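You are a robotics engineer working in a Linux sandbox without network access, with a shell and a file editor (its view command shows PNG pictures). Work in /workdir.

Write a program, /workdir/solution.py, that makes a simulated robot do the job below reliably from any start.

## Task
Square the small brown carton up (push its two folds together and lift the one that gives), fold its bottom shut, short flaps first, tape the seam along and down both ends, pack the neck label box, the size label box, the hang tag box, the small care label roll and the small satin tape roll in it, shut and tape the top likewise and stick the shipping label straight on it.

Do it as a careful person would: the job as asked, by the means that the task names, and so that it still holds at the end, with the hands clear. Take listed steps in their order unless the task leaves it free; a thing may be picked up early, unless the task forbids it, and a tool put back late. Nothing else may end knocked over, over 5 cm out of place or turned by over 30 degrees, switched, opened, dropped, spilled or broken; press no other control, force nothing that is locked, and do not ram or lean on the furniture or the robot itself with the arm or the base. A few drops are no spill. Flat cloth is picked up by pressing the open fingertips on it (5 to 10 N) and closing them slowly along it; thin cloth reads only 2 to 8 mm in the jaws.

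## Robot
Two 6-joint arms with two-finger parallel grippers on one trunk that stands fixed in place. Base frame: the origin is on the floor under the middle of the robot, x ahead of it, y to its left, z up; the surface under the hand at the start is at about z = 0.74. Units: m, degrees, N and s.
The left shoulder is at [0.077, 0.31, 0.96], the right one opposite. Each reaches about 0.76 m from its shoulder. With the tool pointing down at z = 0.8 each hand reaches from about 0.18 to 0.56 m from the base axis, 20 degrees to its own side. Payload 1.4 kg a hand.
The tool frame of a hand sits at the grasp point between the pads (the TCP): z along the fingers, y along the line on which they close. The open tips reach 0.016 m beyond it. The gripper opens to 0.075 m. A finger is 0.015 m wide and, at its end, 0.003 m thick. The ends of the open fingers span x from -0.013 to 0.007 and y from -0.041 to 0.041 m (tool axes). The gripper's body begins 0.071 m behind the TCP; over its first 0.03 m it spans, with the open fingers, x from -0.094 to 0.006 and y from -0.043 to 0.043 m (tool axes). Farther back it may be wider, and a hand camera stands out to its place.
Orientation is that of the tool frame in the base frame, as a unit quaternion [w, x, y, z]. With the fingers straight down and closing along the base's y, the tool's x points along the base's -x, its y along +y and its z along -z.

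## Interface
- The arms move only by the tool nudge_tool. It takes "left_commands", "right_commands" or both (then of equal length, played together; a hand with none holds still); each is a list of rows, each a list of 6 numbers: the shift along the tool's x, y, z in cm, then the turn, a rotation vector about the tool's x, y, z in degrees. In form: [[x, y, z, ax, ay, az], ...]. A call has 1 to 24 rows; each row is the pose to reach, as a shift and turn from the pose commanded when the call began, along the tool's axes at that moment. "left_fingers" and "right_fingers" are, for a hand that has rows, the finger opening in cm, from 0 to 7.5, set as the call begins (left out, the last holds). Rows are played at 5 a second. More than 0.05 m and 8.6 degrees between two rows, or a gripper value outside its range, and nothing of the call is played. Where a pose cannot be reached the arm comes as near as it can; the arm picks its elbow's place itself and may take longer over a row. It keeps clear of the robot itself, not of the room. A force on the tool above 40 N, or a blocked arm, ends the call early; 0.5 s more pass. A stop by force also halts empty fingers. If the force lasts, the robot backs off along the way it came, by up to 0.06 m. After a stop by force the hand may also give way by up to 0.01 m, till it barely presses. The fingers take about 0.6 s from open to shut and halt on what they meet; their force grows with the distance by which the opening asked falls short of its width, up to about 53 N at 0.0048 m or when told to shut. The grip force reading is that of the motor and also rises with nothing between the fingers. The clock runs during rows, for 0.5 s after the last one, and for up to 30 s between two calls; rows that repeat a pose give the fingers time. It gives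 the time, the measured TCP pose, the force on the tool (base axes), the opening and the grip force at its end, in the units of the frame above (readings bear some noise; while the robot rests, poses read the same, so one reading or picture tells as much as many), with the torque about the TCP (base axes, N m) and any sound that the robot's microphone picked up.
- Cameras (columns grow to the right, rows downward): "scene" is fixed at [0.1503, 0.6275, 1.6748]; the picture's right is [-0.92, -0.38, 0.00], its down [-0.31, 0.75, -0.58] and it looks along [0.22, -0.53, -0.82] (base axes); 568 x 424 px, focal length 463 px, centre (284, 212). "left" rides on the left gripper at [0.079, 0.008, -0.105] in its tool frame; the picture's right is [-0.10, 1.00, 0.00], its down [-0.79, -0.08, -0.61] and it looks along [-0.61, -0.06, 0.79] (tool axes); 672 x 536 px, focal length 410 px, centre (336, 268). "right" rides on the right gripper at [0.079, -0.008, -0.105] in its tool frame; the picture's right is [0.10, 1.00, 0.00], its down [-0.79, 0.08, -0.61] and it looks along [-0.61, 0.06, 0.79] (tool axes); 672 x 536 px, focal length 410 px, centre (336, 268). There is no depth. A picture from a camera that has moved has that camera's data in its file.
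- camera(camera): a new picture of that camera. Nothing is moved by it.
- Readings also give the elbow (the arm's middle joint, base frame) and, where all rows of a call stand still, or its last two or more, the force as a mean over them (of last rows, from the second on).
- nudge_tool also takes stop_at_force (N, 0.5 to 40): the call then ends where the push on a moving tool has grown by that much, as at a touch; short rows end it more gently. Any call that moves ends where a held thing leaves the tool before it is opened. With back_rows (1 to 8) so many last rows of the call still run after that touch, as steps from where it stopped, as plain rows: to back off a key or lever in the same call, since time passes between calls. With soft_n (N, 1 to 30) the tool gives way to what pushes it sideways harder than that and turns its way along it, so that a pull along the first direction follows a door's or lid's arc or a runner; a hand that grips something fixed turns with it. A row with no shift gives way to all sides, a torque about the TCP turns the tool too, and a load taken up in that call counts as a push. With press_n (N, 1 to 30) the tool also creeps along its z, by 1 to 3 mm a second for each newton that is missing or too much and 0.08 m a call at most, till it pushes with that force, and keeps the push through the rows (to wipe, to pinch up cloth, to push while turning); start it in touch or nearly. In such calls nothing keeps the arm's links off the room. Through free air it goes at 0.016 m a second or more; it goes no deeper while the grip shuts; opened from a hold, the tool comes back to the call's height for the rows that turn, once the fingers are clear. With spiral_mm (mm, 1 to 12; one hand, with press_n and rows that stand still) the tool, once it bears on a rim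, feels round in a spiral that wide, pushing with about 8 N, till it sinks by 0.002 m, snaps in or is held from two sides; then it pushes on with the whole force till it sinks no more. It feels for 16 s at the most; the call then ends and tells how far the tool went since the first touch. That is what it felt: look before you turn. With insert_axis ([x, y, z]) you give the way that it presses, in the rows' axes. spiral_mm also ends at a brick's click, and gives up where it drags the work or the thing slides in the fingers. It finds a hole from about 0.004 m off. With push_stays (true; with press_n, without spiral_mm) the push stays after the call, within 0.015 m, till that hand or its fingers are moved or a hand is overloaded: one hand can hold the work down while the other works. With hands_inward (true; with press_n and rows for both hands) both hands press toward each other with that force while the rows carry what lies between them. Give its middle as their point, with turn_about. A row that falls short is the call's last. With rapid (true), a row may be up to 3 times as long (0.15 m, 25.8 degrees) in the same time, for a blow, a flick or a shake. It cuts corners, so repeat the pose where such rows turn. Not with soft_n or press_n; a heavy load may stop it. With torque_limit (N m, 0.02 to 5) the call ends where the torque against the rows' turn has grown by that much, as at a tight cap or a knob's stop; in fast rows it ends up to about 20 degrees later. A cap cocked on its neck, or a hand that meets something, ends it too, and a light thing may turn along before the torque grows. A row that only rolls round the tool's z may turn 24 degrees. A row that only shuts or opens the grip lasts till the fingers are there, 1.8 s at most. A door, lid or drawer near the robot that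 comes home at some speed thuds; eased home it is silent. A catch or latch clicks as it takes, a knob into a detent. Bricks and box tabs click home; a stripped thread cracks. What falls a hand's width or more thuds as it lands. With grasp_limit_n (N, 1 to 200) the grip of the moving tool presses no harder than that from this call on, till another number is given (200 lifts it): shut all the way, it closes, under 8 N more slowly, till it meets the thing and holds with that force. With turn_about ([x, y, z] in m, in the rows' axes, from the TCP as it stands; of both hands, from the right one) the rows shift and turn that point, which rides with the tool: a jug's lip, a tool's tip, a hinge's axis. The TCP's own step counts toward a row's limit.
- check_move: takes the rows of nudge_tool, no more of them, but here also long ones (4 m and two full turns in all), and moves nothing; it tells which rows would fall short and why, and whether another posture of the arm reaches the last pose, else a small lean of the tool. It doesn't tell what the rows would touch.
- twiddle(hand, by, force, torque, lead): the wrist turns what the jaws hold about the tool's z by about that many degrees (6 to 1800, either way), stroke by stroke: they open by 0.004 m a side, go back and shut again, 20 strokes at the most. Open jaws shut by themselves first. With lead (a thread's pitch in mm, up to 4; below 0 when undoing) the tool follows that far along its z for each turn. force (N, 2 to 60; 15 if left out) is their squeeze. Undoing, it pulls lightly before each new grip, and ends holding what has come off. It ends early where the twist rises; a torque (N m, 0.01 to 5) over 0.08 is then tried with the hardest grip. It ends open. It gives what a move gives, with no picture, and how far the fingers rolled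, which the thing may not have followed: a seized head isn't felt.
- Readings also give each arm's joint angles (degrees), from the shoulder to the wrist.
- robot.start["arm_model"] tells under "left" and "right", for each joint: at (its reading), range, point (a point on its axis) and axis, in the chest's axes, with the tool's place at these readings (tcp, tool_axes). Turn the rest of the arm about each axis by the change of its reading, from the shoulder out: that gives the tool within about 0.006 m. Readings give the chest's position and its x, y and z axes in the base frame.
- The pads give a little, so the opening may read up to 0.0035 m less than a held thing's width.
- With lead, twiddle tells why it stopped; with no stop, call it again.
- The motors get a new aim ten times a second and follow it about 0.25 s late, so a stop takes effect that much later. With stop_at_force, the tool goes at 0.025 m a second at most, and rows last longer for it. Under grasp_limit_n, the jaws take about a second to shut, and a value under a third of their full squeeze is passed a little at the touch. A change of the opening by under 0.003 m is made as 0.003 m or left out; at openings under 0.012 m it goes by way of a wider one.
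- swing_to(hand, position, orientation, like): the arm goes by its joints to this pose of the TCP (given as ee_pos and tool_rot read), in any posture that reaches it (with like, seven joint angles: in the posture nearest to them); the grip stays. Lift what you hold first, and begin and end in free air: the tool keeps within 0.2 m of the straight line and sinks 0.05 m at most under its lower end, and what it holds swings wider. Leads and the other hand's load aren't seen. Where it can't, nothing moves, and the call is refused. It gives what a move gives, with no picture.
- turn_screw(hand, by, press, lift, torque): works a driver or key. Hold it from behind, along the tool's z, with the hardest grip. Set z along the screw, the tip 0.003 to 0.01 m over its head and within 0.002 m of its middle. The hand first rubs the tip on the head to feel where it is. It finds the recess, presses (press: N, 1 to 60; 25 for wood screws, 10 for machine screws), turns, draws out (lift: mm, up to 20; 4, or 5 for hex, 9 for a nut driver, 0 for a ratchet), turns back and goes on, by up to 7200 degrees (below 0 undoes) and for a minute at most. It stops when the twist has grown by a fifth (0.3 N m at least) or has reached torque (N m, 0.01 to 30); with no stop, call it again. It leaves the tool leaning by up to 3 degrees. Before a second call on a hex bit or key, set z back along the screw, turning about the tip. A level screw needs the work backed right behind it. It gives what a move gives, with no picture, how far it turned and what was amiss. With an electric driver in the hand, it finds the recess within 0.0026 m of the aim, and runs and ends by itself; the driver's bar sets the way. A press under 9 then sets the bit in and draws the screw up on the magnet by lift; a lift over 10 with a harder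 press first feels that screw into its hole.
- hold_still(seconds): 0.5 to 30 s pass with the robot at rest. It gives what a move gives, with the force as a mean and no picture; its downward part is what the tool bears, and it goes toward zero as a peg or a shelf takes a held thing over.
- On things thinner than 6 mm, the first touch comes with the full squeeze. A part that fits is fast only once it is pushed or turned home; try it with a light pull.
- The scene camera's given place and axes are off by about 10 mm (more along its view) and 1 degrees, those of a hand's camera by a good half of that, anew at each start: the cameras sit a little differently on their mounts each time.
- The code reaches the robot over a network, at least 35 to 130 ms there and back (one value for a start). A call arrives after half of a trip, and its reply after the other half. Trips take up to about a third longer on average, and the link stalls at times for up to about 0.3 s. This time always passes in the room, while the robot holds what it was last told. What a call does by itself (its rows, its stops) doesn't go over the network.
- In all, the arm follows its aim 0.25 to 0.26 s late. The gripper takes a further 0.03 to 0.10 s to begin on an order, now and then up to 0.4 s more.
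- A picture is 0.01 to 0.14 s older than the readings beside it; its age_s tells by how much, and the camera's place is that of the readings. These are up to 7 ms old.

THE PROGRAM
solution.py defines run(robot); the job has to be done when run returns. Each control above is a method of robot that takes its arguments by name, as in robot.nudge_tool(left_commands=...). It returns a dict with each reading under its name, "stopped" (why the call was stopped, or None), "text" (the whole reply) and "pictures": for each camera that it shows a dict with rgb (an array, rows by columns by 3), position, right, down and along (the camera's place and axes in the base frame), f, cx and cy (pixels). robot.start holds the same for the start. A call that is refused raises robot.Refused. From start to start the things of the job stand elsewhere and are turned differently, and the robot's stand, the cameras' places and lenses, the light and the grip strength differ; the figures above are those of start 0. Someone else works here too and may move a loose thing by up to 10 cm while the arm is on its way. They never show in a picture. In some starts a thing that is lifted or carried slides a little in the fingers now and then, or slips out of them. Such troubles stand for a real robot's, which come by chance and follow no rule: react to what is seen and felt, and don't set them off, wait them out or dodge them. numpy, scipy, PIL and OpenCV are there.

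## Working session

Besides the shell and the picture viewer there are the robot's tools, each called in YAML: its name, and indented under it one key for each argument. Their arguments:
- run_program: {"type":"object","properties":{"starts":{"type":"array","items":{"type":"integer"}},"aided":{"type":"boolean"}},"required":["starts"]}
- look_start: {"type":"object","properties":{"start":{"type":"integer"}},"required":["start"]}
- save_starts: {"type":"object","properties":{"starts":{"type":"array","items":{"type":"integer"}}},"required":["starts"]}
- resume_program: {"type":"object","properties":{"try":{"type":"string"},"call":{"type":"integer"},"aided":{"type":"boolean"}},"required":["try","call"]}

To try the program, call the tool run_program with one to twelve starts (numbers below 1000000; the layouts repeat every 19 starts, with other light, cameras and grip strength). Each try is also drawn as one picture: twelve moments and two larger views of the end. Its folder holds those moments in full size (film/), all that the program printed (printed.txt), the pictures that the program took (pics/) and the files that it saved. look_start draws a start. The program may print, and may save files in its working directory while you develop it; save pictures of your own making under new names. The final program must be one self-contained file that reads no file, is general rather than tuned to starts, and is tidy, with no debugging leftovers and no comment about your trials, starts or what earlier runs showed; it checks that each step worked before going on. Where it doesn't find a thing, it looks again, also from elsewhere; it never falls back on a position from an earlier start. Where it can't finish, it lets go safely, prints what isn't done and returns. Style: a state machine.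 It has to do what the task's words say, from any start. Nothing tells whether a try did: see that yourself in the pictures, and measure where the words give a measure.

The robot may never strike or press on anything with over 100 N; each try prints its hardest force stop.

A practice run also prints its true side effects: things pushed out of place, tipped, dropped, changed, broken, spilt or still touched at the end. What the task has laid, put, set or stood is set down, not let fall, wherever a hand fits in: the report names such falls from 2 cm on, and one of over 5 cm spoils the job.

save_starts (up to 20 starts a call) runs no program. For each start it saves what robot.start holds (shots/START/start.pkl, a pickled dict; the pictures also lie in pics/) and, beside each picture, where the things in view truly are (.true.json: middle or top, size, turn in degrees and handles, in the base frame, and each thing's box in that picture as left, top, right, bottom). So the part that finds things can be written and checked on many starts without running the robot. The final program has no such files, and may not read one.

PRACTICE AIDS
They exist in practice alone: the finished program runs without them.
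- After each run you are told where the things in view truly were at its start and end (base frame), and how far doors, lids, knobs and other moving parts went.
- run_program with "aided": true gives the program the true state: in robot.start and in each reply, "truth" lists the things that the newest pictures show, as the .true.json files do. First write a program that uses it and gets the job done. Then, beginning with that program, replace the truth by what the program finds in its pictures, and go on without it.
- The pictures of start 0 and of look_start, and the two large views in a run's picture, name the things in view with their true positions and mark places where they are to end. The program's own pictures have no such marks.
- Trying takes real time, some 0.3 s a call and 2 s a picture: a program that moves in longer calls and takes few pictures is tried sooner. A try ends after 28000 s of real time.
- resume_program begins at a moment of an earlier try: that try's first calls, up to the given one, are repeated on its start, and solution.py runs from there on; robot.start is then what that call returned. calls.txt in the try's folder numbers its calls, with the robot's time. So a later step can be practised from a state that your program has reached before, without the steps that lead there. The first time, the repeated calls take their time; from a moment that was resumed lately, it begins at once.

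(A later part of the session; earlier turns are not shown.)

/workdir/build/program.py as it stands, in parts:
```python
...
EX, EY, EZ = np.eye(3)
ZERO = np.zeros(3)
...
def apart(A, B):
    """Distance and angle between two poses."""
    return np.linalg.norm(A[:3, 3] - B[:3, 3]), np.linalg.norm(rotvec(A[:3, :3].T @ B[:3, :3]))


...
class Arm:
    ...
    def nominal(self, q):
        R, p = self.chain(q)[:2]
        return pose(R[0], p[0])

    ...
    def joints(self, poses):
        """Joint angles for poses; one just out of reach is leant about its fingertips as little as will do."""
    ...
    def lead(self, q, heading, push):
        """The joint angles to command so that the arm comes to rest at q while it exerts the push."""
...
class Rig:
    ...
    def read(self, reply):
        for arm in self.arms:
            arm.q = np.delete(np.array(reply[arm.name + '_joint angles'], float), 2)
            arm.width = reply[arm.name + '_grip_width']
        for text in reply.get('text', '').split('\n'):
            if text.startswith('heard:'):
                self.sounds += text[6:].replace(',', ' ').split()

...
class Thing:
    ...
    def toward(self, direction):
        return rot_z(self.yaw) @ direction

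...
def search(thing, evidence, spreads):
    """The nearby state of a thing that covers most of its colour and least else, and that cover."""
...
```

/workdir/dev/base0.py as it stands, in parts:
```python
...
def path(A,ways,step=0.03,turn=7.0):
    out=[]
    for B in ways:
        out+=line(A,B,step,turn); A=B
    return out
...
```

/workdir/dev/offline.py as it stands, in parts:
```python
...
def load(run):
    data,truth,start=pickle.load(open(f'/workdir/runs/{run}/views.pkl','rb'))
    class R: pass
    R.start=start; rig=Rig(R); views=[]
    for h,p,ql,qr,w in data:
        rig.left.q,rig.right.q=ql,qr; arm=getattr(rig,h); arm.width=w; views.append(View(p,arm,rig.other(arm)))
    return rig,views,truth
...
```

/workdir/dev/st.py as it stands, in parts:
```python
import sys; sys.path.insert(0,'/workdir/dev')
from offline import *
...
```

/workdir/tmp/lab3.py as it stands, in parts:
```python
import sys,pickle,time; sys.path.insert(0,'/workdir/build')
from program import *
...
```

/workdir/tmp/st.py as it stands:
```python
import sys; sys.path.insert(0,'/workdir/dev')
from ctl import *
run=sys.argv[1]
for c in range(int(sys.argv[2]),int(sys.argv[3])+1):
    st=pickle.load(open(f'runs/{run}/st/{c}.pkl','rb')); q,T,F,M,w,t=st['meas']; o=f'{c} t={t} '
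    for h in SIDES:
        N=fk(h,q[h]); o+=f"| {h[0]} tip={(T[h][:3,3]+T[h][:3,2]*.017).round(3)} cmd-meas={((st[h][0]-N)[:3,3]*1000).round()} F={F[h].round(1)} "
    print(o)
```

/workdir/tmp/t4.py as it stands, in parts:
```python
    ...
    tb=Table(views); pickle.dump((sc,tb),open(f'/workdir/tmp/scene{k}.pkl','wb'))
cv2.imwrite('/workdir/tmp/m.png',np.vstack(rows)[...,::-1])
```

```bash
cd /workdir && cat dev/st.py | head -30; cat > tmp/sq.py <<'E'
import sys,pickle,glob,re; sys.path.insert(0,'/workdir/dev'); sys.path.insert(0,'/workdir/build')
from program import *
np.set_printoptions(suppress=True,precision=1,linewidth=200)
for f in sorted(glob.glob('/workdir/runs/077*/log.txt'))+sorted(glob.glob('/workdir/runs/072*/log.txt')):
    L=open(f).read().split('\n')
    for i,l in enumerate(L):
        m=re.search(r'STATE (\d+) square_up',l)
        if not m: continue
        bad=any('blocked' in x for x in L[i:i+9])
        job=pickle.load(open(f.replace('log.txt',f'st/{int(m[1]):03d}.pkl'),'rb'))['job']; tube=job.scene['carton']; out=[]
        for arm,g in ((job.left,fence_pose),(job.right,arc_pose)):
            arm.wariness=0
            q=arm.joints(g(tube,5))[0]; c=arm.lead(q,np.zeros(6),np.r_[tube.toward(-EY*arm.side)*25,ZERO])
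            d=apart(arm.nominal(q),arm.nominal(c)); out.append(f'{c-q} {d[0]*1e3:.0f}mm {d[1]:.0f}deg')
        print(f.split('/')[3],'BAD' if bad else 'ok ',np.round(tube.place*(1e3,1e3,1)),*out)
E
python tmp/sq.py; grep -rh "blocked" runs/0[0-6]*/log.txt runs/0[0-6]*/printed.txt 2>/dev/null | cut -c1-150 | head
```

```text
import sys; sys.path.insert(0,'/workdir/dev')
from offline import *
import glob
def state(run,n):
    d=pickle.load(open(min(glob.glob(f'/workdir/runs/{run}*/st/{n:03d}.pkl'),key=len),'rb')); return d['job']
def views_of(job,keep):
    out=[]
    for name,q,w,other,lens,f,png in keep:
        v=View.__new__(View); v.arm=getattr(job,name); v.q,v.width,v.other,v.lens,v.focal=q,w,other,lens,f; v.rgb=cv2.imdecode(png,1); v.flags=classify(v.rgb); v.place(); out.append(v)
    return out
def look_of(run,k):
    thing,r,keep,sc,n=pickle.load(open(min(glob.glob(f'/workdir/runs/{run}*/ov/{k}.pkl'),key=len),'rb')); job=state(run,max(n,1))
    return thing,r,views_of(job,keep),Scene(sc),job
077_start1 ok  [442.  -4.   1.] [  6.7  -1.3  -2.2 -11.4 -21.3   6.1] 130mm 26deg [  7.   -0.4  -0.8  -4.  -23.7   6.2] 123mm 24deg
077_start12 BAD [449.  85.  -3.] [  7.2  -0.3  -0.5  -2.6 -23.2   6.1] 121mm 23deg [  6.5  -1.3  -2.4 -12.6 -22.4   6.2] 139mm 28deg
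077_start12 BAD [441.  90.  -2.] [  7.   -0.3  -0.6  -3.  -23.1   6.1] 118mm 23deg [  6.5  -1.3  -2.4 -12.4 -22.5   6.2] 138mm 28deg
077_start12 BAD [443.  75.  -1.] [  7.   -0.5  -0.8  -4.3 -23.    6.1] 119mm 23deg [  6.6  -1.1  -2.1 -11.  -22.8   6.2] 135mm 27deg
077_start12 ok  [447.  91.  -3.] [  7.2  -0.2  -0.4  -2.2 -23.2   6.1] 120mm 23deg [  6.5  -1.3  -2.5 -13.1 -22.3   6.2] 140mm 28deg
077_start13 ok  [442.  26.  -0.] [  6.8  -1.   -1.8  -8.9 -22.1   6.1] 125mm 25deg [  6.9  -0.7  -1.3  -7.  -23.5   6.2] 126mm 25deg
077_start17 ok  [448.  -2.  -6.] [  7.7  -0.8  -1.3  -7.1 -22.5   6.1] 130mm 24deg [  6.2  -0.9  -1.7  -8.4 -23.3   6.2] 124mm 26deg
077_start2 ok  [439.  15.  -1.] [  6.9  -1.   -1.8  -9.3 -22.    6.1] 127mm 25deg [  6.7  -0.7  -1.3  -6.8 -23.5   6.2] 125mm 25deg
077_start4 ok  [453. 107.  -4.] [  7.2  -0.1  -0.1  -0.5 -23.4   6.1] 120mm 23deg [  6.6  -1.5  -2.7 -14.6 -21.9   6.2] 142mm 29deg
077_start6 BAD [454. 154.  -2.] [  7.2   0.2   0.3   1.6 -23.4   6.1] 119mm 23deg [  6.7  -1.7  -2.8 -16.1 -21.4   6.2] 150mm 30deg
077_start6 BAD [444. 149.  -3.] [  7.1   0.2   0.3   1.6 -23.4   6.1] 117mm 23deg [  6.4  -1.7  -3.  -16.6 -21.2   6.2] 149mm 30deg
077_start6 BAD [449. 135.  -3.] [  7.2   0.1   0.1   0.6 -23.4   6.1] 118mm 23deg [  6.5  -1.6  -2.9 -15.7 -21.5   6.2] 147mm 29deg
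077_start6 BAD [442. 146.  -3.] [  7.1   0.2   0.3   1.7 -23.4   6.1] 117mm 23deg [  6.3  -1.7  -3.1 -16.8 -21.1   6.2] 149mm 30deg
077_start8 ok  [459.  37.  -1.] [  7.2  -0.8  -1.4  -7.3 -22.5   6.1] 125mm 24deg [  7.1  -0.8  -1.4  -7.3 -23.4   6.2] 130mm 25deg
072_start13 ok  [441.   6.   0.] [  6.8  -1.1  -2.1 -10.6 -21.7   6.1] 128mm 25deg [  6.9  -0.5  -1.   -5.2 -23.7   6.2] 124mm 24deg
072_start16 ok  [445.  -9.  -2.] [  7.2  -1.1  -2.  -10.5 -21.7   6.1] 132mm 25deg [  6.6  -0.5  -1.   -5.3 -23.7   6.2] 123mm 25deg
072_start4 ok  [380. -27.   1.] [  5.6  -1.6  -3.1 -14.5 -20.4   6.1] 129mm 27deg [  5.9  -0.3  -0.6  -2.7 -23.8   6.2] 107mm 24deg
072_start6 ok  [365. -21.  -4.] [  6.   -1.3  -2.5 -11.9 -21.3   6.1] 122mm 26deg [  5.   -0.7  -1.4  -6.3 -23.6   6.2] 106mm 25deg
072_start9 ok  [494.  13. -11.] [  8.7  -0.3  -0.4  -2.5 -23.2   6.1] 144mm 24deg [  6.5  -1.2  -2.3 -11.9 -22.6   6.2] 137mm 28deg
072_start9 ok  [483.   8.  -8.] [  8.2  -0.5  -0.8  -5.  -22.9   6.1] 139mm 24deg [  6.7  -0.9  -1.8  -9.5 -23.1   6.2] 133mm 27deg
  >184 ['the right wrist leant on something, up to 11 N', 'stopped in row 7 (right hand): the arm was blocked (hand on something outside); the command
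```

```bash
cd /workdir && t() { awk -v a=$2 -v b=$3 '$1>=a && $1<=b' runs/077_start$1/log.txt | sed 's/tilt 0//; s/ w0.0//g; s/look\/sight\/inspect\/shoot\/travel/look/' | cut -c1-${4:-150}; echo; }; grep -n "STATE.*tape$" runs/077_start{4,12,13,2}/log.txt; t 4 222 268; t 12 288 332
```

```text
runs/077_start4/log.txt:181:225   384 STATE 19 tape
runs/077_start4/log.txt:215:254   451 STATE 20 check_tape
runs/077_start4/log.txt:229:281   476 STATE 22 tape
runs/077_start4/log.txt:265:312   541 STATE 23 check_tape
runs/077_start4/log.txt:283:357   579 STATE 25 tape
runs/077_start4/log.txt:299:379   606 STATE 27 tape
runs/077_start4/log.txt:337:409   669 STATE 28 check_tape
runs/077_start4/log.txt:505:631  1056 STATE 51 tape
runs/077_start12/log.txt:233:284   468 STATE 29 tape
runs/077_start12/log.txt:267:321   542 STATE 30 check_tape
runs/077_start13/log.txt:165:178   342 STATE 18 tape
runs/077_start13/log.txt:199:205   404 STATE 19 check_tape
runs/077_start13/log.txt:366:383   746 STATE 42 tape
runs/077_start13/log.txt:401:411   809 STATE 43 check_tape
runs/077_start2/log.txt:158:224   379 STATE 18 tape
runs/077_start2/log.txt:191:260   452 STATE 19 check_tape
runs/077_start2/log.txt:358:453   818 STATE 42 tape
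runs/077_start2/log.txt:393:481   880 STATE 43 check_tape
222   379   fold_near_flap/press:[2455] L lag(1,-4,-2) F[-7, 0, 6] | err (-1,6,-1) 0 tilt 90 r90 l90 f90 b90 W88
223   380   fold_near_flap:[2456] L lag(1,-3,-3) F[-6, 0, 12] R lag(0,3,-2) F[-13, -2, -4] | err (-1,6,-1) 0 tilt 90 l90 f90 r90 b85 W88
224   384   fold_near_flap/look:[2457] R lag(1,-0,-1) | err (-1,6,-1) 0 tilt 90 l90 f90 b85 W88 r90
225   384     fit q0.92 carton (415,5) 47.8 inverted w88 n88 f90 r90 l90 | err (-9,-2,-1) -1 tilt 90 l90 f90 b85 W88 r90 [ov30]
225   384 STATE 19 tape
226   387   tape/look:[2476] R lag(-1,-2,-1) | err (-9,-2,-1) -1 tilt 90 l90 f90 b85 W88 r90
227   387     fit q0.86 tape gun (312,-477) 43.5 |  [ov31]
229   395   tape/travel:[2478] R lag(-2,1,-1) | err (-9,-1,-1) -1 tilt 90 l90 f90 b85 W88 r90
230   397   tape/take:[2479] R lag(-5,6,-2) F[0, 0, 2] w49.6 | err (-9,-1,-1) -1 tilt 90 l90 f90 b85 W88 r90
231   399   tape/take:[2479] R lag(-0,1,-2) F[1, 2, 4] w21.8 | err (-9,-1,-1) -1 tilt 90 l90 f90 b85 W88 r90
232   400   tape/take:[2479] R lag(3,-1,-0) F[0, -1, -8] w21.8 | err (-9,-1,-1) -1 tilt 90 l90 f90 b85 W88 r90
234   407   tape/travel:[2480] R lag(-2,4,-7) | err (-9,-1,-1) -1 tilt 90 l90 f90 b85 W88 r90
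235   409   TEXT heard: rip
235   409   tape/catch_tape:[2483] R lag(2,-1,-3) F[12, -4, -4] w21.8 | err (-9,-1,-1) -1 tilt 90 l90 f90 b85 W88 r90
236   410   TEXT heard: rip
236   410   tape/catch_tape:[2483] R lag(0,-0,-9) F[3, -4, -11] w21.8 | err (-9,-1,-1) -1 tilt 90 l90 f90 b85 W88 r90
237   412   TEXT heard: rip
237   412   tape:[2485] R lag(0,1,-2) F[0, -1, -10] w21.8 | err (-9,-1,-1) -1 tilt 90 l90 f90 b85 W88 r90
238   415   TEXT heard: rip, rip
238   415   tape:[2485] R lag(-4,6,-7) F[7, 3, 1] w21.8 | err (-9,-1,-1) -1 tilt 90 l90 f90 b90 W88 r90
239   416   tape/lift:[2486] L lag(2,-3,2) F[-1, -1, -3] | err (-9,-1,-1) -1 tilt 90 l90 f90 b90 W88 r90
240   420   tape/pin/travel:[2487] L lag(-2,-1,-2) | err (-9,-2,-1) -1 tilt 90 l90 W88 b90 f90 r90
241   421   tape/pin:[2487] L lag(-4,-2,1) F[-1, 3, 7] | err (-10,-3,-1) -1 tilt 90 l90 W88 b90 f90 r90
242   422   tape/pin:[2487] L lag(-5,-2,-2) F[-1, 4, 18] | err (-12,-4,-1) -1 tilt 90 l90 W88 b90 f90 r90
243   427   TEXT heard: rip, rip, rip, rip
243   427   tape:[2489] R lag(3,-4,-8) F[0, -8, -2] w21.8 | err (-12,-5,-1) -1 tilt 90 l90 W88 b90 f90 r90
244   429   TEXT heard: rip
244   429   tape:[2489] R lag(4,-3,5) F[-3, 11, -2] w21.8 | err (-12,-5,-1) -1 tilt 90 l90 W88 b90 f90 r90
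245   430   tape:[2489] R lag(6,-6,-0) F[-3, 3, 0] w21.8 | err (0,-11,-1) 2 tilt 90 l90 W88 b90 f90 r90
246   432   tape:[2491] R lag(1,-2,3) F[0, -9, -2] w21.8 | err (0,-11,-1) 2 tilt 90 l90 W88 b90 f90 r90
247   433   tape/lift:[2492] L lag(1,-4,3) F[-1, 0, -4] | err (0,-11,-1) 2 tilt 90 l90 W88 b90 f90 r90
248   436   tape/travel:[2493] L lag(3,-1,-1) | err (0,-11,-1) 2 tilt 90 W88 l90 f90 b90 r90
249   442   TEXT heard: snap
250   446   tape/put/travel:[2494] R lag(-1,-2,-1) | err (0,-11,-1) 2 tilt 90 W88 l90 b90
251   448   tape/put:[2494] R lag(3,4,4) F[-1, 0, 1] w21.8 | err (0,-11,-1) 2 tilt 90 W88 l90 b90
252   448   tape/put/release:[2494] R lag(4,4,1) F[0, 0, 5] w21.8 | err (0,-11,-1) 2 tilt 90 W88 l90 b90
253   450   tape/put/release:[2494] R lag(2,3,-1) F[1, 0, 2] w45.8 | err (0,-11,-1) 2 tilt 90 W88 l90 b90
254   451   tape/put/lift:[2494] R lag(5,1,-0) F[0, 1, -4] w45.8 | err (0,-11,-1) 2 tilt 90 W88 l90 b90
254   451 STATE 20 check_tape
255   457   check_tape/look:[2528] L lag(-0,-0,-2) R lag(-0,1,-2) | err (0,-11,-1) 2 tilt 90 l90 f90 b90 W88 r90
264   462     fit q0.83 carton (420,-4) 50.8 inverted w87 n90 f90 r90 l90 | err (-7,0,-1) -1 tilt 90 l90 f90 b90 W88 r90 [ov32]
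265   463   check_tape/seam_taped/taped/shoot/travel:[2530] L lag(-0,-1,-2) | err (-7,0,-1) -1 tilt 90 l90 f90 b90 W88 r90
266   463     share True pic 70
267   466   check_tape/end_taped/taped/shoot/travel:[2530] L lag(0,0,-2) | err (-7,0,-1) -1 tilt 90 l90 W88 f90 b90 r90
268   466     share False pic 71
268   466 PRINT check_tape: tape is missing toward the left end

293   476     fit q0.82 tape gun (449,-522) 46.2 |  [ov34]
295   483   tape/travel:[2478] R lag(-1,-1,-2) | err (-1,2,-1) -0 tilt 90 l90 f90 b86 W88 r90
296   485   tape/take:[2479] R lag(-5,4,-3) F[1, -1, 4] w49.8 | err (-1,2,-1) -0 tilt 90 l90 f90 b86 W88 r90
297   487   tape/take:[2479] R lag(-1,2,-1) F[-2, 3, 4] w21.8 | err (-1,2,-1) -0 tilt 90 l90 f90 b86 W88 r90
298   488   tape/take:[2479] R lag(3,0,-3) F[1, 0, -8] w21.8 | err (-1,2,-1) -0 tilt 90 l90 f90 b86 W88 r90
300   495   tape/travel:[2480] R lag(0,1,-9) | err (-1,2,-1) -0 tilt 90 l90 f90 b86 W88 r90
301   497   TEXT heard: rip
301   497   tape/catch_tape:[2483] R lag(-2,3,-7) F[10, -4, -6] w21.8 | err (-1,2,-1) -0 tilt 90 l90 f90 b86 W88 r90
302   498   tape/catch_tape:[2483] R lag(-0,3,-11) F[4, -4, -10] w21.8 | err (-1,2,-1) -0 tilt 90 l90 f90 b86 W88 r90
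303   500   TEXT heard: rip
303   500   tape:[2485] R lag(-1,1,-3) F[0, -1, -9] w21.9 | err (-1,2,-1) -0 tilt 90 l90 f90 b86 W88 r90
304   503   TEXT heard: rip, rip
304   503   tape:[2485] R lag(-4,3,-3) F[6, 3, 2] w21.8 | err (-1,2,-1) -0 tilt 90 l90 f90 b90 W88 r90
305   504   tape/lift:[2486] L lag(0,0,2) F[-2, -1, -3] | err (-1,2,-1) -0 tilt 90 l90 f90 b90 W88 r90
306   508   tape/pin/travel:[2487] L lag(-1,-1,-1) | err (-1,2,-1) -0 tilt 90 l90 W88 b90 f90 r90
307   509   tape/pin:[2487] L lag(-4,-0,-0) F[1, 3, 5] | err (-1,2,-1) -0 tilt 90 l90 W88 b90 f90
308   510   tape/pin:[2487] L lag(-6,0,-4) F[0, 2, 16] | err (-2,1,-1) -0 tilt 90 l90 W88 b90 f90
309   515   TEXT heard: rip, rip, rip
309   515   tape:[2489] R lag(3,-3,-8) F[0, -8, -1] w21.8 | err (-2,1,-1) -0 tilt 90 l90 W87 b90 f90
310   517   TEXT heard: rip
310   517   tape:[2489] R lag(3,-2,9) F[-4, 11, -2] w21.9 | err (-2,1,-1) -0 tilt 90 l90 W87 b90 f90
311   519   tape:[2489] R lag(2,-1,18) F[-3, 2, 0] w21.9 | err (6,-2,-1) 2 tilt 90 l90 W88 b90 f90
312   520   TEXT heard: rip
312   520   tape:[2491] R lag(2,1,4) F[1, -8, -3] w21.8 | err (12,-3,-1) 4 tilt 90 l90 W87 b90 f90
313   522   tape/lift:[2492] L lag(1,-4,4) F[0, -1, -5] | err (12,-3,-1) 4 tilt 90 l90 W87 b90 f90 r90
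314   525   tape/travel:[2493] L lag(0,0,-0) | err (12,-3,-1) 4 tilt 90 W87 l90 f90 b90 r90
315   531   TEXT heard: snap
317   537   tape/put/travel:[2494] R lag(0,-2,1) | err (12,-3,-1) 4 tilt 90 W87 l90
318   538   tape/put:[2494] R lag(-2,2,-0) F[0, 0, -1] w21.8 | err (12,-3,-1) 4 tilt 90 W87 l90
319   539   tape/put/release:[2494] R lag(-0,1,-3) F[0, 1, 2] w21.8 | err (12,-3,-1) 4 tilt 90 W87 l90
320   540   tape/put/release:[2494] R lag(-1,1,-3) F[0, 1, 2] w45.8 | err (12,-3,-1) 4 tilt 90 W87 l90
321   542   tape/put/lift:[2494] R lag(2,2,-2) F[0, 0, -3] w45.8 | err (12,-3,-1) 4 tilt 90 W87 l90
321   542 STATE 30 check_tape
322   548   check_tape/look:[2528] L lag(-1,2,-2) R lag(-4,2,-4) | err (12,-3,-1) 4 tilt 90 f90 r90 b90 l90 W87
324   548     fit q0.85 carton (417,10) 50.9 inverted w87 n90 f90 r90 l90 | err (2,1,-1) 0 tilt 90 f90 r90 b90 l90 W87 [ov35]
325   550   check_tape/seam_taped/taped/shoot/travel:[2530] L lag(-1,2,-1) | err (2,1,-1) 0 tilt 90 f90 r90 l90 b90 W87
326   550     share True pic 84
327   552   check_tape/end_taped/taped/shoot/travel:[2530] L lag(-0,2,-1) | err (2,1,-1) 0 tilt 90 f90 r90 l90 W87 b90
328   552     share True pic 85
329   554   check_tape/seam_taped/taped/shoot/travel:[2530] R lag(1,1,-2) | err (2,1,-1) 0 tilt 90 r90 f90 l90 W87 b90
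330   554     share True pic 86
331   555   check_tape/end_taped/taped/shoot/travel:[2530] R lag(0,1,-3) | err (2,1,-1) 0 tilt 90 r90 l90 f90 W87 b90
332   555     share False pic 87
332   555 PRINT check_tape: tape is missing toward the right end
```

```bash
cd /workdir && ls runs/077_start4/pics | sed -n '135,146p'; ls runs/077_start4/pics | wc -l; cat dev/mont.py | head -20; cat > dev/pics.py <<'E'
"""python dev/pics.py RUN:N ... [-c cols] : the program's N-th pictures side by side -> tmp/m.png"""
import sys,glob,cv2,numpy as np
a=sys.argv[1:]; cols=3
if '-c' in a: i=a.index('-c'); cols=int(a[i+1]); del a[i:i+2]
ims=[]
for x in a:
    r,n=x.split(':'); r=r.replace('_','_start') if 'start' not in r else r
    fs=sorted(f for f in glob.glob(f'/workdir/runs/{r}/pics/*.png') if not f.split('/')[-1].startswith('000'))
    im=cv2.resize(cv2.imread(fs[int(n)-1]),(448,357),interpolation=cv2.INTER_AREA); cv2.putText(im,x+' '+fs[int(n)-1].split('/')[-1],(4,14),0,.45,(0,255,255)); ims.append(im)
while len(ims)%cols: ims.append(ims[0]*0)
cv2.imwrite('/workdir/tmp/m.png',np.vstack([np.hstack(ims[i:i+cols]) for i in range(0,len(ims),cols)]))
E
python dev/pics.py 077_4:70 077_4:71 077_4:92 077_12:85 077_12:86 077_12:87
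```

```text
296_left.json
296_left.png
297_right.json
297_right.png
299_right.json
299_right.png
301_right.json
301_right.png
303_right.json
303_right.png
306_left.json
306_left.png
332
import sys,glob
from PIL import Image, ImageDraw
# usage: mont.py out cols scale files...
out,cols,sc=sys.argv[1],int(sys.argv[2]),float(sys.argv[3]); fs=sys.argv[4:]
ims=[Image.open(f).convert('RGB') for f in fs]
W=int(max(i.width for i in ims)*sc); H=int(max(i.height for i in ims)*sc)
rows=(len(ims)+cols-1)//cols
M=Image.new('RGB',(W*cols,H*rows))
for k,(f,i) in enumerate(zip(fs,ims)):
    s=min(W/i.width,H/i.height); i=i.resize((int(i.width*s),int(i.height*s)),Image.LANCZOS)
    ImageDraw.Draw(i).text((3,2),f.split('/')[-1][:-4],fill=(255,255,0))
    M.paste(i,((k%cols)*W,(k//cols)*H))
M.save(out)
```

View /workdir/tmp/m.png

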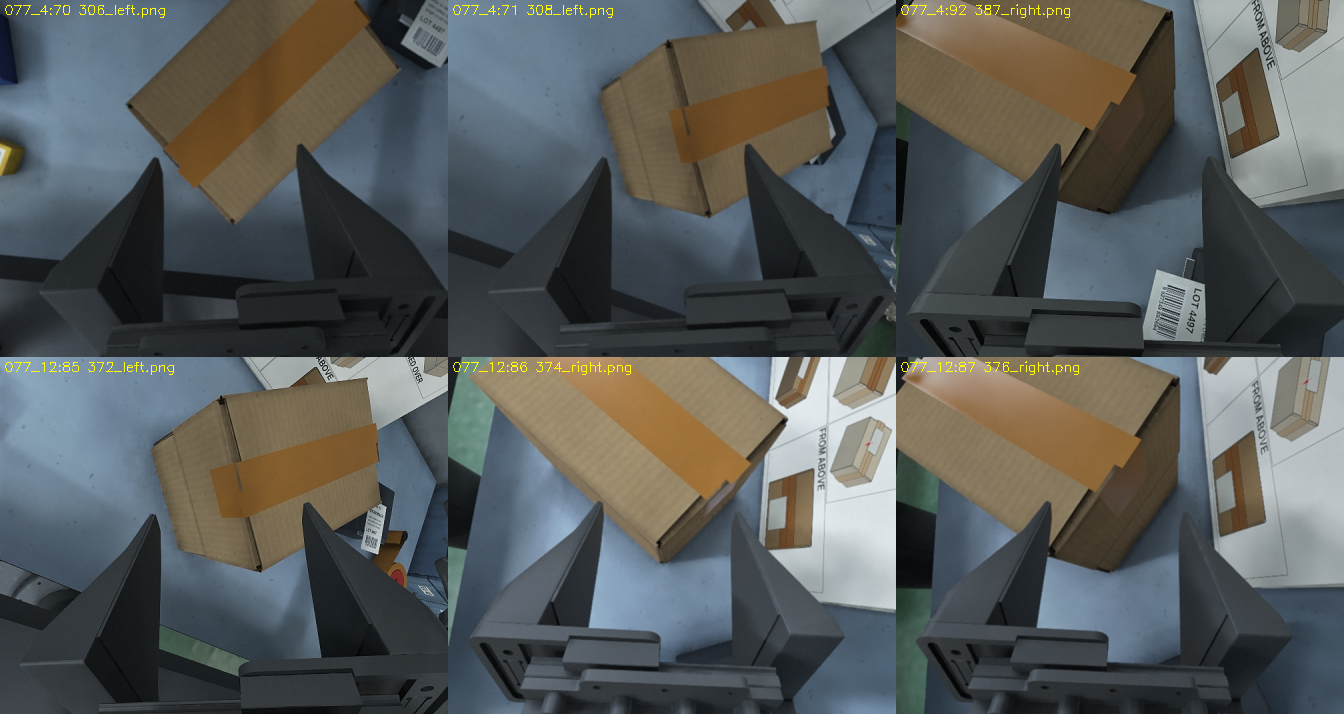

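```bash
cd /workdir && cat > dev/t.sh <<'E'
#!/bin/bash
# dev/t.sh RUN_K from to [width]: part of a log
r=$(echo $1 | sed 's/_/_start/')
awk -v a=$2 -v b=$3 '$1>=a && $1<=b' /workdir/runs/$r/log.txt | sed 's/ tilt 0//; s/ w0.0//g; s/\/sight\/inspect\/shoot\/travel//; s/  */ /g; s/:\[[0-9]*\]//' | cut -c1-${4:-130}; echo
E
chmod +x dev/t.sh; dev/t.sh 077_4 357 378; dev/t.sh 077_4 638 660; dev/t.sh 077_13 186 198 ; dev/t.sh 077_13 391 404; dev/t.sh 077_2 461 474
```

```text
357 579 fit q0.89 carton (430,-3) 53.4 inverted w88 n83 f89 r90 l90 | err (-9,-1,-1) -0 tilt 90 l90 f90 r90 b90 W87 [ov36]
357 579 STATE 25 tape
358 583 tape/look R lag(-2,1,-2) | err (-9,-1,-1) -0 tilt 90 l90 b90 f90 W87 r90
359 583 fit q0.90 tape gun (316,-469) 43.5 | err (-8,1) z769 -0 [ov37]
360 585 tape/travel R lag(-4,4,-2) | err (-9,-1,-1) -0 tilt 90 l90 b90 f90 W87 r90
361 586 tape/take R lag(-6,5,-2) F[1, 0, 5] w49.9 | err (-9,-1,-1) -0 tilt 90 l90 b90 f90 W87 r90
362 588 tape/take R lag(-3,0,-2) F[1, 2, 5] w21.8 | err (-9,-1,-1) -0 tilt 90 l90 b90 f90 W87 r90
363 590 tape/take R lag(1,-2,-1) F[0, 0, -8] w21.8 | err (-9,-1,-1) -0 tilt 90 l90 b90 f90 W87 r90
364 592 TEXT stopped in row 9 (right hand): the held thing left the tool; the commanded pose is now the measured one
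366 594 tape/travel R lag(0,0,0) | err (-9,-1,-1) -0 tilt 90 l90 b90 f90 W87 r90
366 594 PRINT tape: a move was stopped (stopped in row 9 (right hand): the held thing left the tool; the commanded pose is now the
367 595 let_go L lag(0,0,0) F[0, 0, -1] w74.9 R lag(0,-0,0) F[0, 1, 1] w15.0 | err (-9,-1,-1) -0 tilt 90 l90 b90 f90 W87 r90
368 597 let_go/lift L lag(2,-2,0) F[-5, 2, -7] w74.9 | err (-9,-1,-1) -0 tilt 90 l90 b90 f90 W87 r90
369 598 let_go/lift R lag(2,-0,1) F[1, 1, -5] w15.0 | err (-9,-1,-1) -0 tilt 90 l90 b90 f90 W87 r90
369 598 STATE 26 review_flaps
370 601 review_flaps/look L lag(-1,-1,-2) R lag(0,1,0) | err (-9,-1,-1) -0 tilt 90 l90 f90 b90 W87 r90

638 1071 tape/take R lag(3,-1,-1) F[0, 0, -8] w21.8 | err (-7,-1,-0) -0 tilt 90 l90 b90 f86 W87 r90
640 1078 tape/travel R lag(-3,1,-3) | err (-7,-1,-0) -0 tilt 90 l90 b90 f86 W87 r90
641 1080 tape/catch_tape R lag(0,0,-3) F[12, -5, -7] w21.8 | err (-7,-1,-0) -0 tilt 90 l90 b90 f86 W87 r90
642 1081 TEXT heard: rip
642 1081 tape/catch_tape R lag(0,-0,-4) F[4, -5, -10] w21.8 | err (-7,-1,-0) -0 tilt 90 l90 b90 f86 W87 r90
643 1083 tape R lag(-2,4,-1) F[-3, 0, -8] w21.8 | err (-7,-1,-0) -0 tilt 90 l90 b90 f86 W87 r90
644 1086 TEXT heard: rip
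644 1086 tape R lag(-5,5,-1) F[6, 2, 0] w21.8 | err (-7,-1,-0) -0 tilt 90 l90 b90 f90 W87 r90
645 1087 tape/lift L lag(-1,-2,3) F[-1, -2, -3] | err (-7,-1,-0) -0 tilt 90 l90 b90 f90 W87 r90
646 1091 tape/pin/travel L lag(-3,1,-3) | err (-7,-1,-0) -0 tilt 90 l90 W87 f90 b90
647 1092 tape/pin L lag(-0,-2,5) F[2, 0, 5] | err (-7,-1,-0) -0 tilt 90 l90 W87 f90 b90
648 1093 tape/pin L lag(-1,-1,1) F[0, 2, 18] | err (-7,-1,-0) -0 tilt 90 l90 W87 f90 b90
649 1098 TEXT heard: snap, rip, rip
649 1098 tape R lag(2,-3,-6) F[1, -9, 1] w21.8 | err (-7,-1,-0) -0 tilt 90 l90 W87 f90 b90
650 1100 tape R lag(-1,1,7) F[-5, 10, -5] w21.8 | err (-7,-1,-0) -0 tilt 90 l90 W88 f90 b90
651 1102 tape R lag(-1,1,3) F[-4, 5, 2] w21.8 | err (-7,-1,-0) -0 tilt 90 l90 W88 f90 b90
652 1104 tape R lag(1,-0,2) F[0, -8, -1] w21.8 | err (-7,-1,-0) -0 tilt 90 l90 W87 f90 b90
653 1105 tape/lift L lag(-1,-3,5) F[-1, 0, -4] | err (-7,-1,-0) -0 tilt 90 l90 W87 f90 b90 r90
654 1108 tape/travel L lag(2,1,-1) | err (-7,-1,-0) -0 tilt 90 W87 l90 f90 b90
655 1114 TEXT heard: snap
656 1120 tape/put/travel R lag(-1,-1,-1) | err (-7,-1,-0) -0 tilt 90 W87 l90
657 1121 tape/put R lag(12,7,9) F[0, 0, 3] w21.8 | err (-7,-1,-0) -0 tilt 90 W87 l90
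658 1122 tape/put/release R lag(12,7,4) F[0, 0, 4] w22.1 | err (-7,-1,-0) -0 tilt 90 W87 l90
659 1123 tape/put/release R lag(3,2,-1) F[0, 1, 3] w45.8 | err (-7,-1,-0) -0 tilt 90 W87 l90
660 1125 tape/put/lift R lag(5,1,-0) F[0, 1, -4] w45.8 | err (-7,-1,-0) -0 tilt 90 W87 l90
660 1125 PRINT tape: the tape broke on the way

186 362 TEXT heard: rip
186 362 tape/catch_tape R lag(-0,0,-4) F[11, -6, -4] w21.8 | err (-9,-0,-1) -0 tilt 90 l90 f90 b86 W87 r90
187 363 TEXT heard: rip
187 363 tape/catch_tape R lag(1,0,-9) F[2, -5, -11] w21.8 | err (-9,1,-1) -0 tilt 90 l90 f90 b86 W87 r90
188 365 tape R lag(-1,4,0) F[-1, -1, -8] w21.8 | err (-9,1,-1) -0 tilt 90 l90 f90 b86 W87 r90
189 367 TEXT heard: rip, rip
189 367 tape R lag(-4,6,-3) F[6, 2, 1] w21.8 | err (-9,1,-1) -0 tilt 90 l90 f90 b90 W87 r90
190 369 tape/lift L lag(-1,-4,2) F[-2, -1, -4] | err (-9,1,-1) -0 tilt 90 l90 f90 b90 W87 r90
191 373 tape/pin/travel L lag(-2,0,-3) | err (-9,-0,-1) -0 tilt 90 l90 W87 b90 f90 r90
192 374 tape/pin L lag(0,-4,4) F[1, 1, 5] | err (-9,-0,-1) -0 tilt 90 l90 W87 b90 f90
193 375 tape/pin L lag(1,-3,1) F[-2, 2, 15] | err (-10,-0,-1) -0 tilt 90 l90 W87 b90 f90
194 380 TEXT heard: rip, rip, rip, rip
194 380 tape R lag(1,-3,-6) F[0, -9, -2] w21.8 | err (-10,-1,-1) -0 tilt 90 l90 W87 b90 f90
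195 382 TEXT heard: rip
195 382 tape R lag(3,-1,10) F[-3, 14, -3] w21.8 | err (-10,-1,-1) -0 tilt 90 l90 W87 b90 f90
196 383 TEXT heard: rip
196 383 tape R lag(2,-3,6) F[-3, 3, 1] w21.8 | err (0,-4,-1) 3 tilt 90 l90 W87 b90 f90
197 385 tape R lag(-1,-1,5) F[0, -10, -3] w21.8 | err (0,-4,-1) 3 tilt 90 l90 W87 b90 f90
198 386 tape/lift L lag(-2,-4,5) F[0, -1, -5] | err (-1,-4,-1) 3 tilt 90 l90 W87 b90 f90 r90

391 763 tape/travel R lag(2,3,-5) | err (-9,2,-0) 0 tilt 90 l90 b90 f86 W87 r90
392 765 TEXT heard: rip
392 765 tape/catch_tape R lag(-1,1,-3) F[11, -4, -9] w21.8 | err (-9,2,-0) 0 tilt 90 l90 b90 f86 W87 r90
393 767 TEXT heard: rip
393 767 tape/catch_tape R lag(-1,2,-4) F[4, -4, -9] w21.8 | err (-9,2,-0) 0 tilt 90 l90 b90 f86 W87 r90
394 768 TEXT heard: rip
394 768 tape R lag(-1,3,-3) F[-1, -1, -9] w21.8 | err (-9,2,-0) 0 tilt 90 l90 b90 f86 W87 r90
395 771 TEXT heard: rip, rip
395 771 tape R lag(-4,4,-5) F[7, 2, -1] w21.8 | err (-9,2,-0) 0 tilt 90 l90 b90 f90 W87 r90
396 772 tape/lift L lag(1,-3,4) F[-2, -1, -3] | err (-9,2,-0) 0 tilt 90 l90 b90 f90 W87 r90
397 776 tape/pin/travel L lag(-2,-0,-3) | err (-9,2,-0) 0 tilt 90 l90 W87 f90 b90 r90
398 777 tape/pin L lag(1,-3,4) F[1, 1, 5] | err (-9,2,-0) 0 tilt 90 l90 W87 f90 b90 r90
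399 778 tape/pin L lag(2,-2,2) F[-1, 4, 19] | err (-9,2,-0) 0 tilt 90 l90 W87 f90 b90 r90
400 783 TEXT heard: rip, rip, rip, rip
400 783 tape R lag(1,-3,-7) F[0, -8, 1] w21.8 | err (-9,2,-0) 0 tilt 90 l90 W87 f90 b90 r90
401 785 TEXT heard: rip
401 785 tape R lag(3,-0,5) F[-5, 9, -4] w21.8 | err (-9,2,-0) 0 tilt 90 l90 W88 f90 b90 r90
402 787 TEXT heard: rip
402 787 tape R lag(2,-0,3) F[-3, 4, 1] w21.8 | err (-9,2,-0) 0 tilt 90 l90 W88 f90 b90 r90
403 788 tape R lag(1,1,5) F[1, -7, 0] w21.8 | err (-9,2,-0) 0 tilt 90 l90 W88 f90 b90 r90
404 790 tape/lift L lag(1,-3,-1) F[-1, -1, -4] | err (-9,2,-0) 0 tilt 90 l90 W88 f90 b90 r90

461 835 tape/travel R lag(1,-0,-5) | err (0,3,-0) 0 tilt 90 l90 b90 f86 W87 r90
462 837 TEXT heard: rip
462 837 tape/catch_tape R lag(1,-1,-3) F[12, -4, -7] w21.8 | err (0,3,-0) 0 tilt 90 l90 b90 f86 W87 r90
463 839 TEXT heard: rip
463 839 tape/catch_tape R lag(0,-0,-4) F[4, -5, -11] w21.8 | err (0,3,-0) 0 tilt 90 l90 b90 f86 W87 r90
464 840 TEXT heard: rip
464 840 tape R lag(-3,5,0) F[-2, -1, -10] w21.8 | err (0,3,-0) 0 tilt 90 l90 b90 f86 W87 r90
465 843 TEXT heard: rip, rip
465 843 tape R lag(-3,6,-2) F[7, 2, -1] w21.8 | err (0,3,-0) 0 tilt 90 l90 b90 f90 W87 r90
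466 844 tape/lift L lag(-0,-2,1) F[0, -2, -3] | err (0,3,-0) 0 tilt 90 l90 b90 f90 W87 r90
467 848 tape/pin/travel L lag(-3,-0,-4) | err (0,3,-0) 0 tilt 90 l90 W87 f90 b90 r90
468 850 tape/pin L lag(-0,-2,3) F[1, 1, 5] | err (0,3,-0) 0 tilt 90 l90 W87 f90 b90
469 850 tape/pin L lag(-0,-1,0) F[0, 1, 15] | err (0,3,-0) 0 tilt 90 l90 W87 f90 b90
470 855 TEXT heard: rip, rip, rip
470 855 tape R lag(2,-3,-5) F[1, -8, 1] w21.8 | err (0,3,-0) 0 tilt 90 l90 W87 f90 b90
471 858 TEXT heard: rip
471 858 tape R lag(-0,-1,2) F[-5, 8, -4] w21.9 | err (0,3,-0) 0 tilt 90 l90 W87 f90 b90
472 859 TEXT heard: rip
472 859 tape R lag(-1,-0,-0) F[-4, 4, 2] w21.8 | err (0,3,-0) 0 tilt 90 l90 W87 f90 b90
473 861 tape R lag(1,1,3) F[0, -7, -1] w21.8 | err (0,3,-0) 0 tilt 90 l90 W87 f90 b90
474 862 tape/lift L lag(-1,-3,0) F[0, 0, -4] | err (0,3,-0) 0 tilt 90 l90 W87 f90 b90 r90
```

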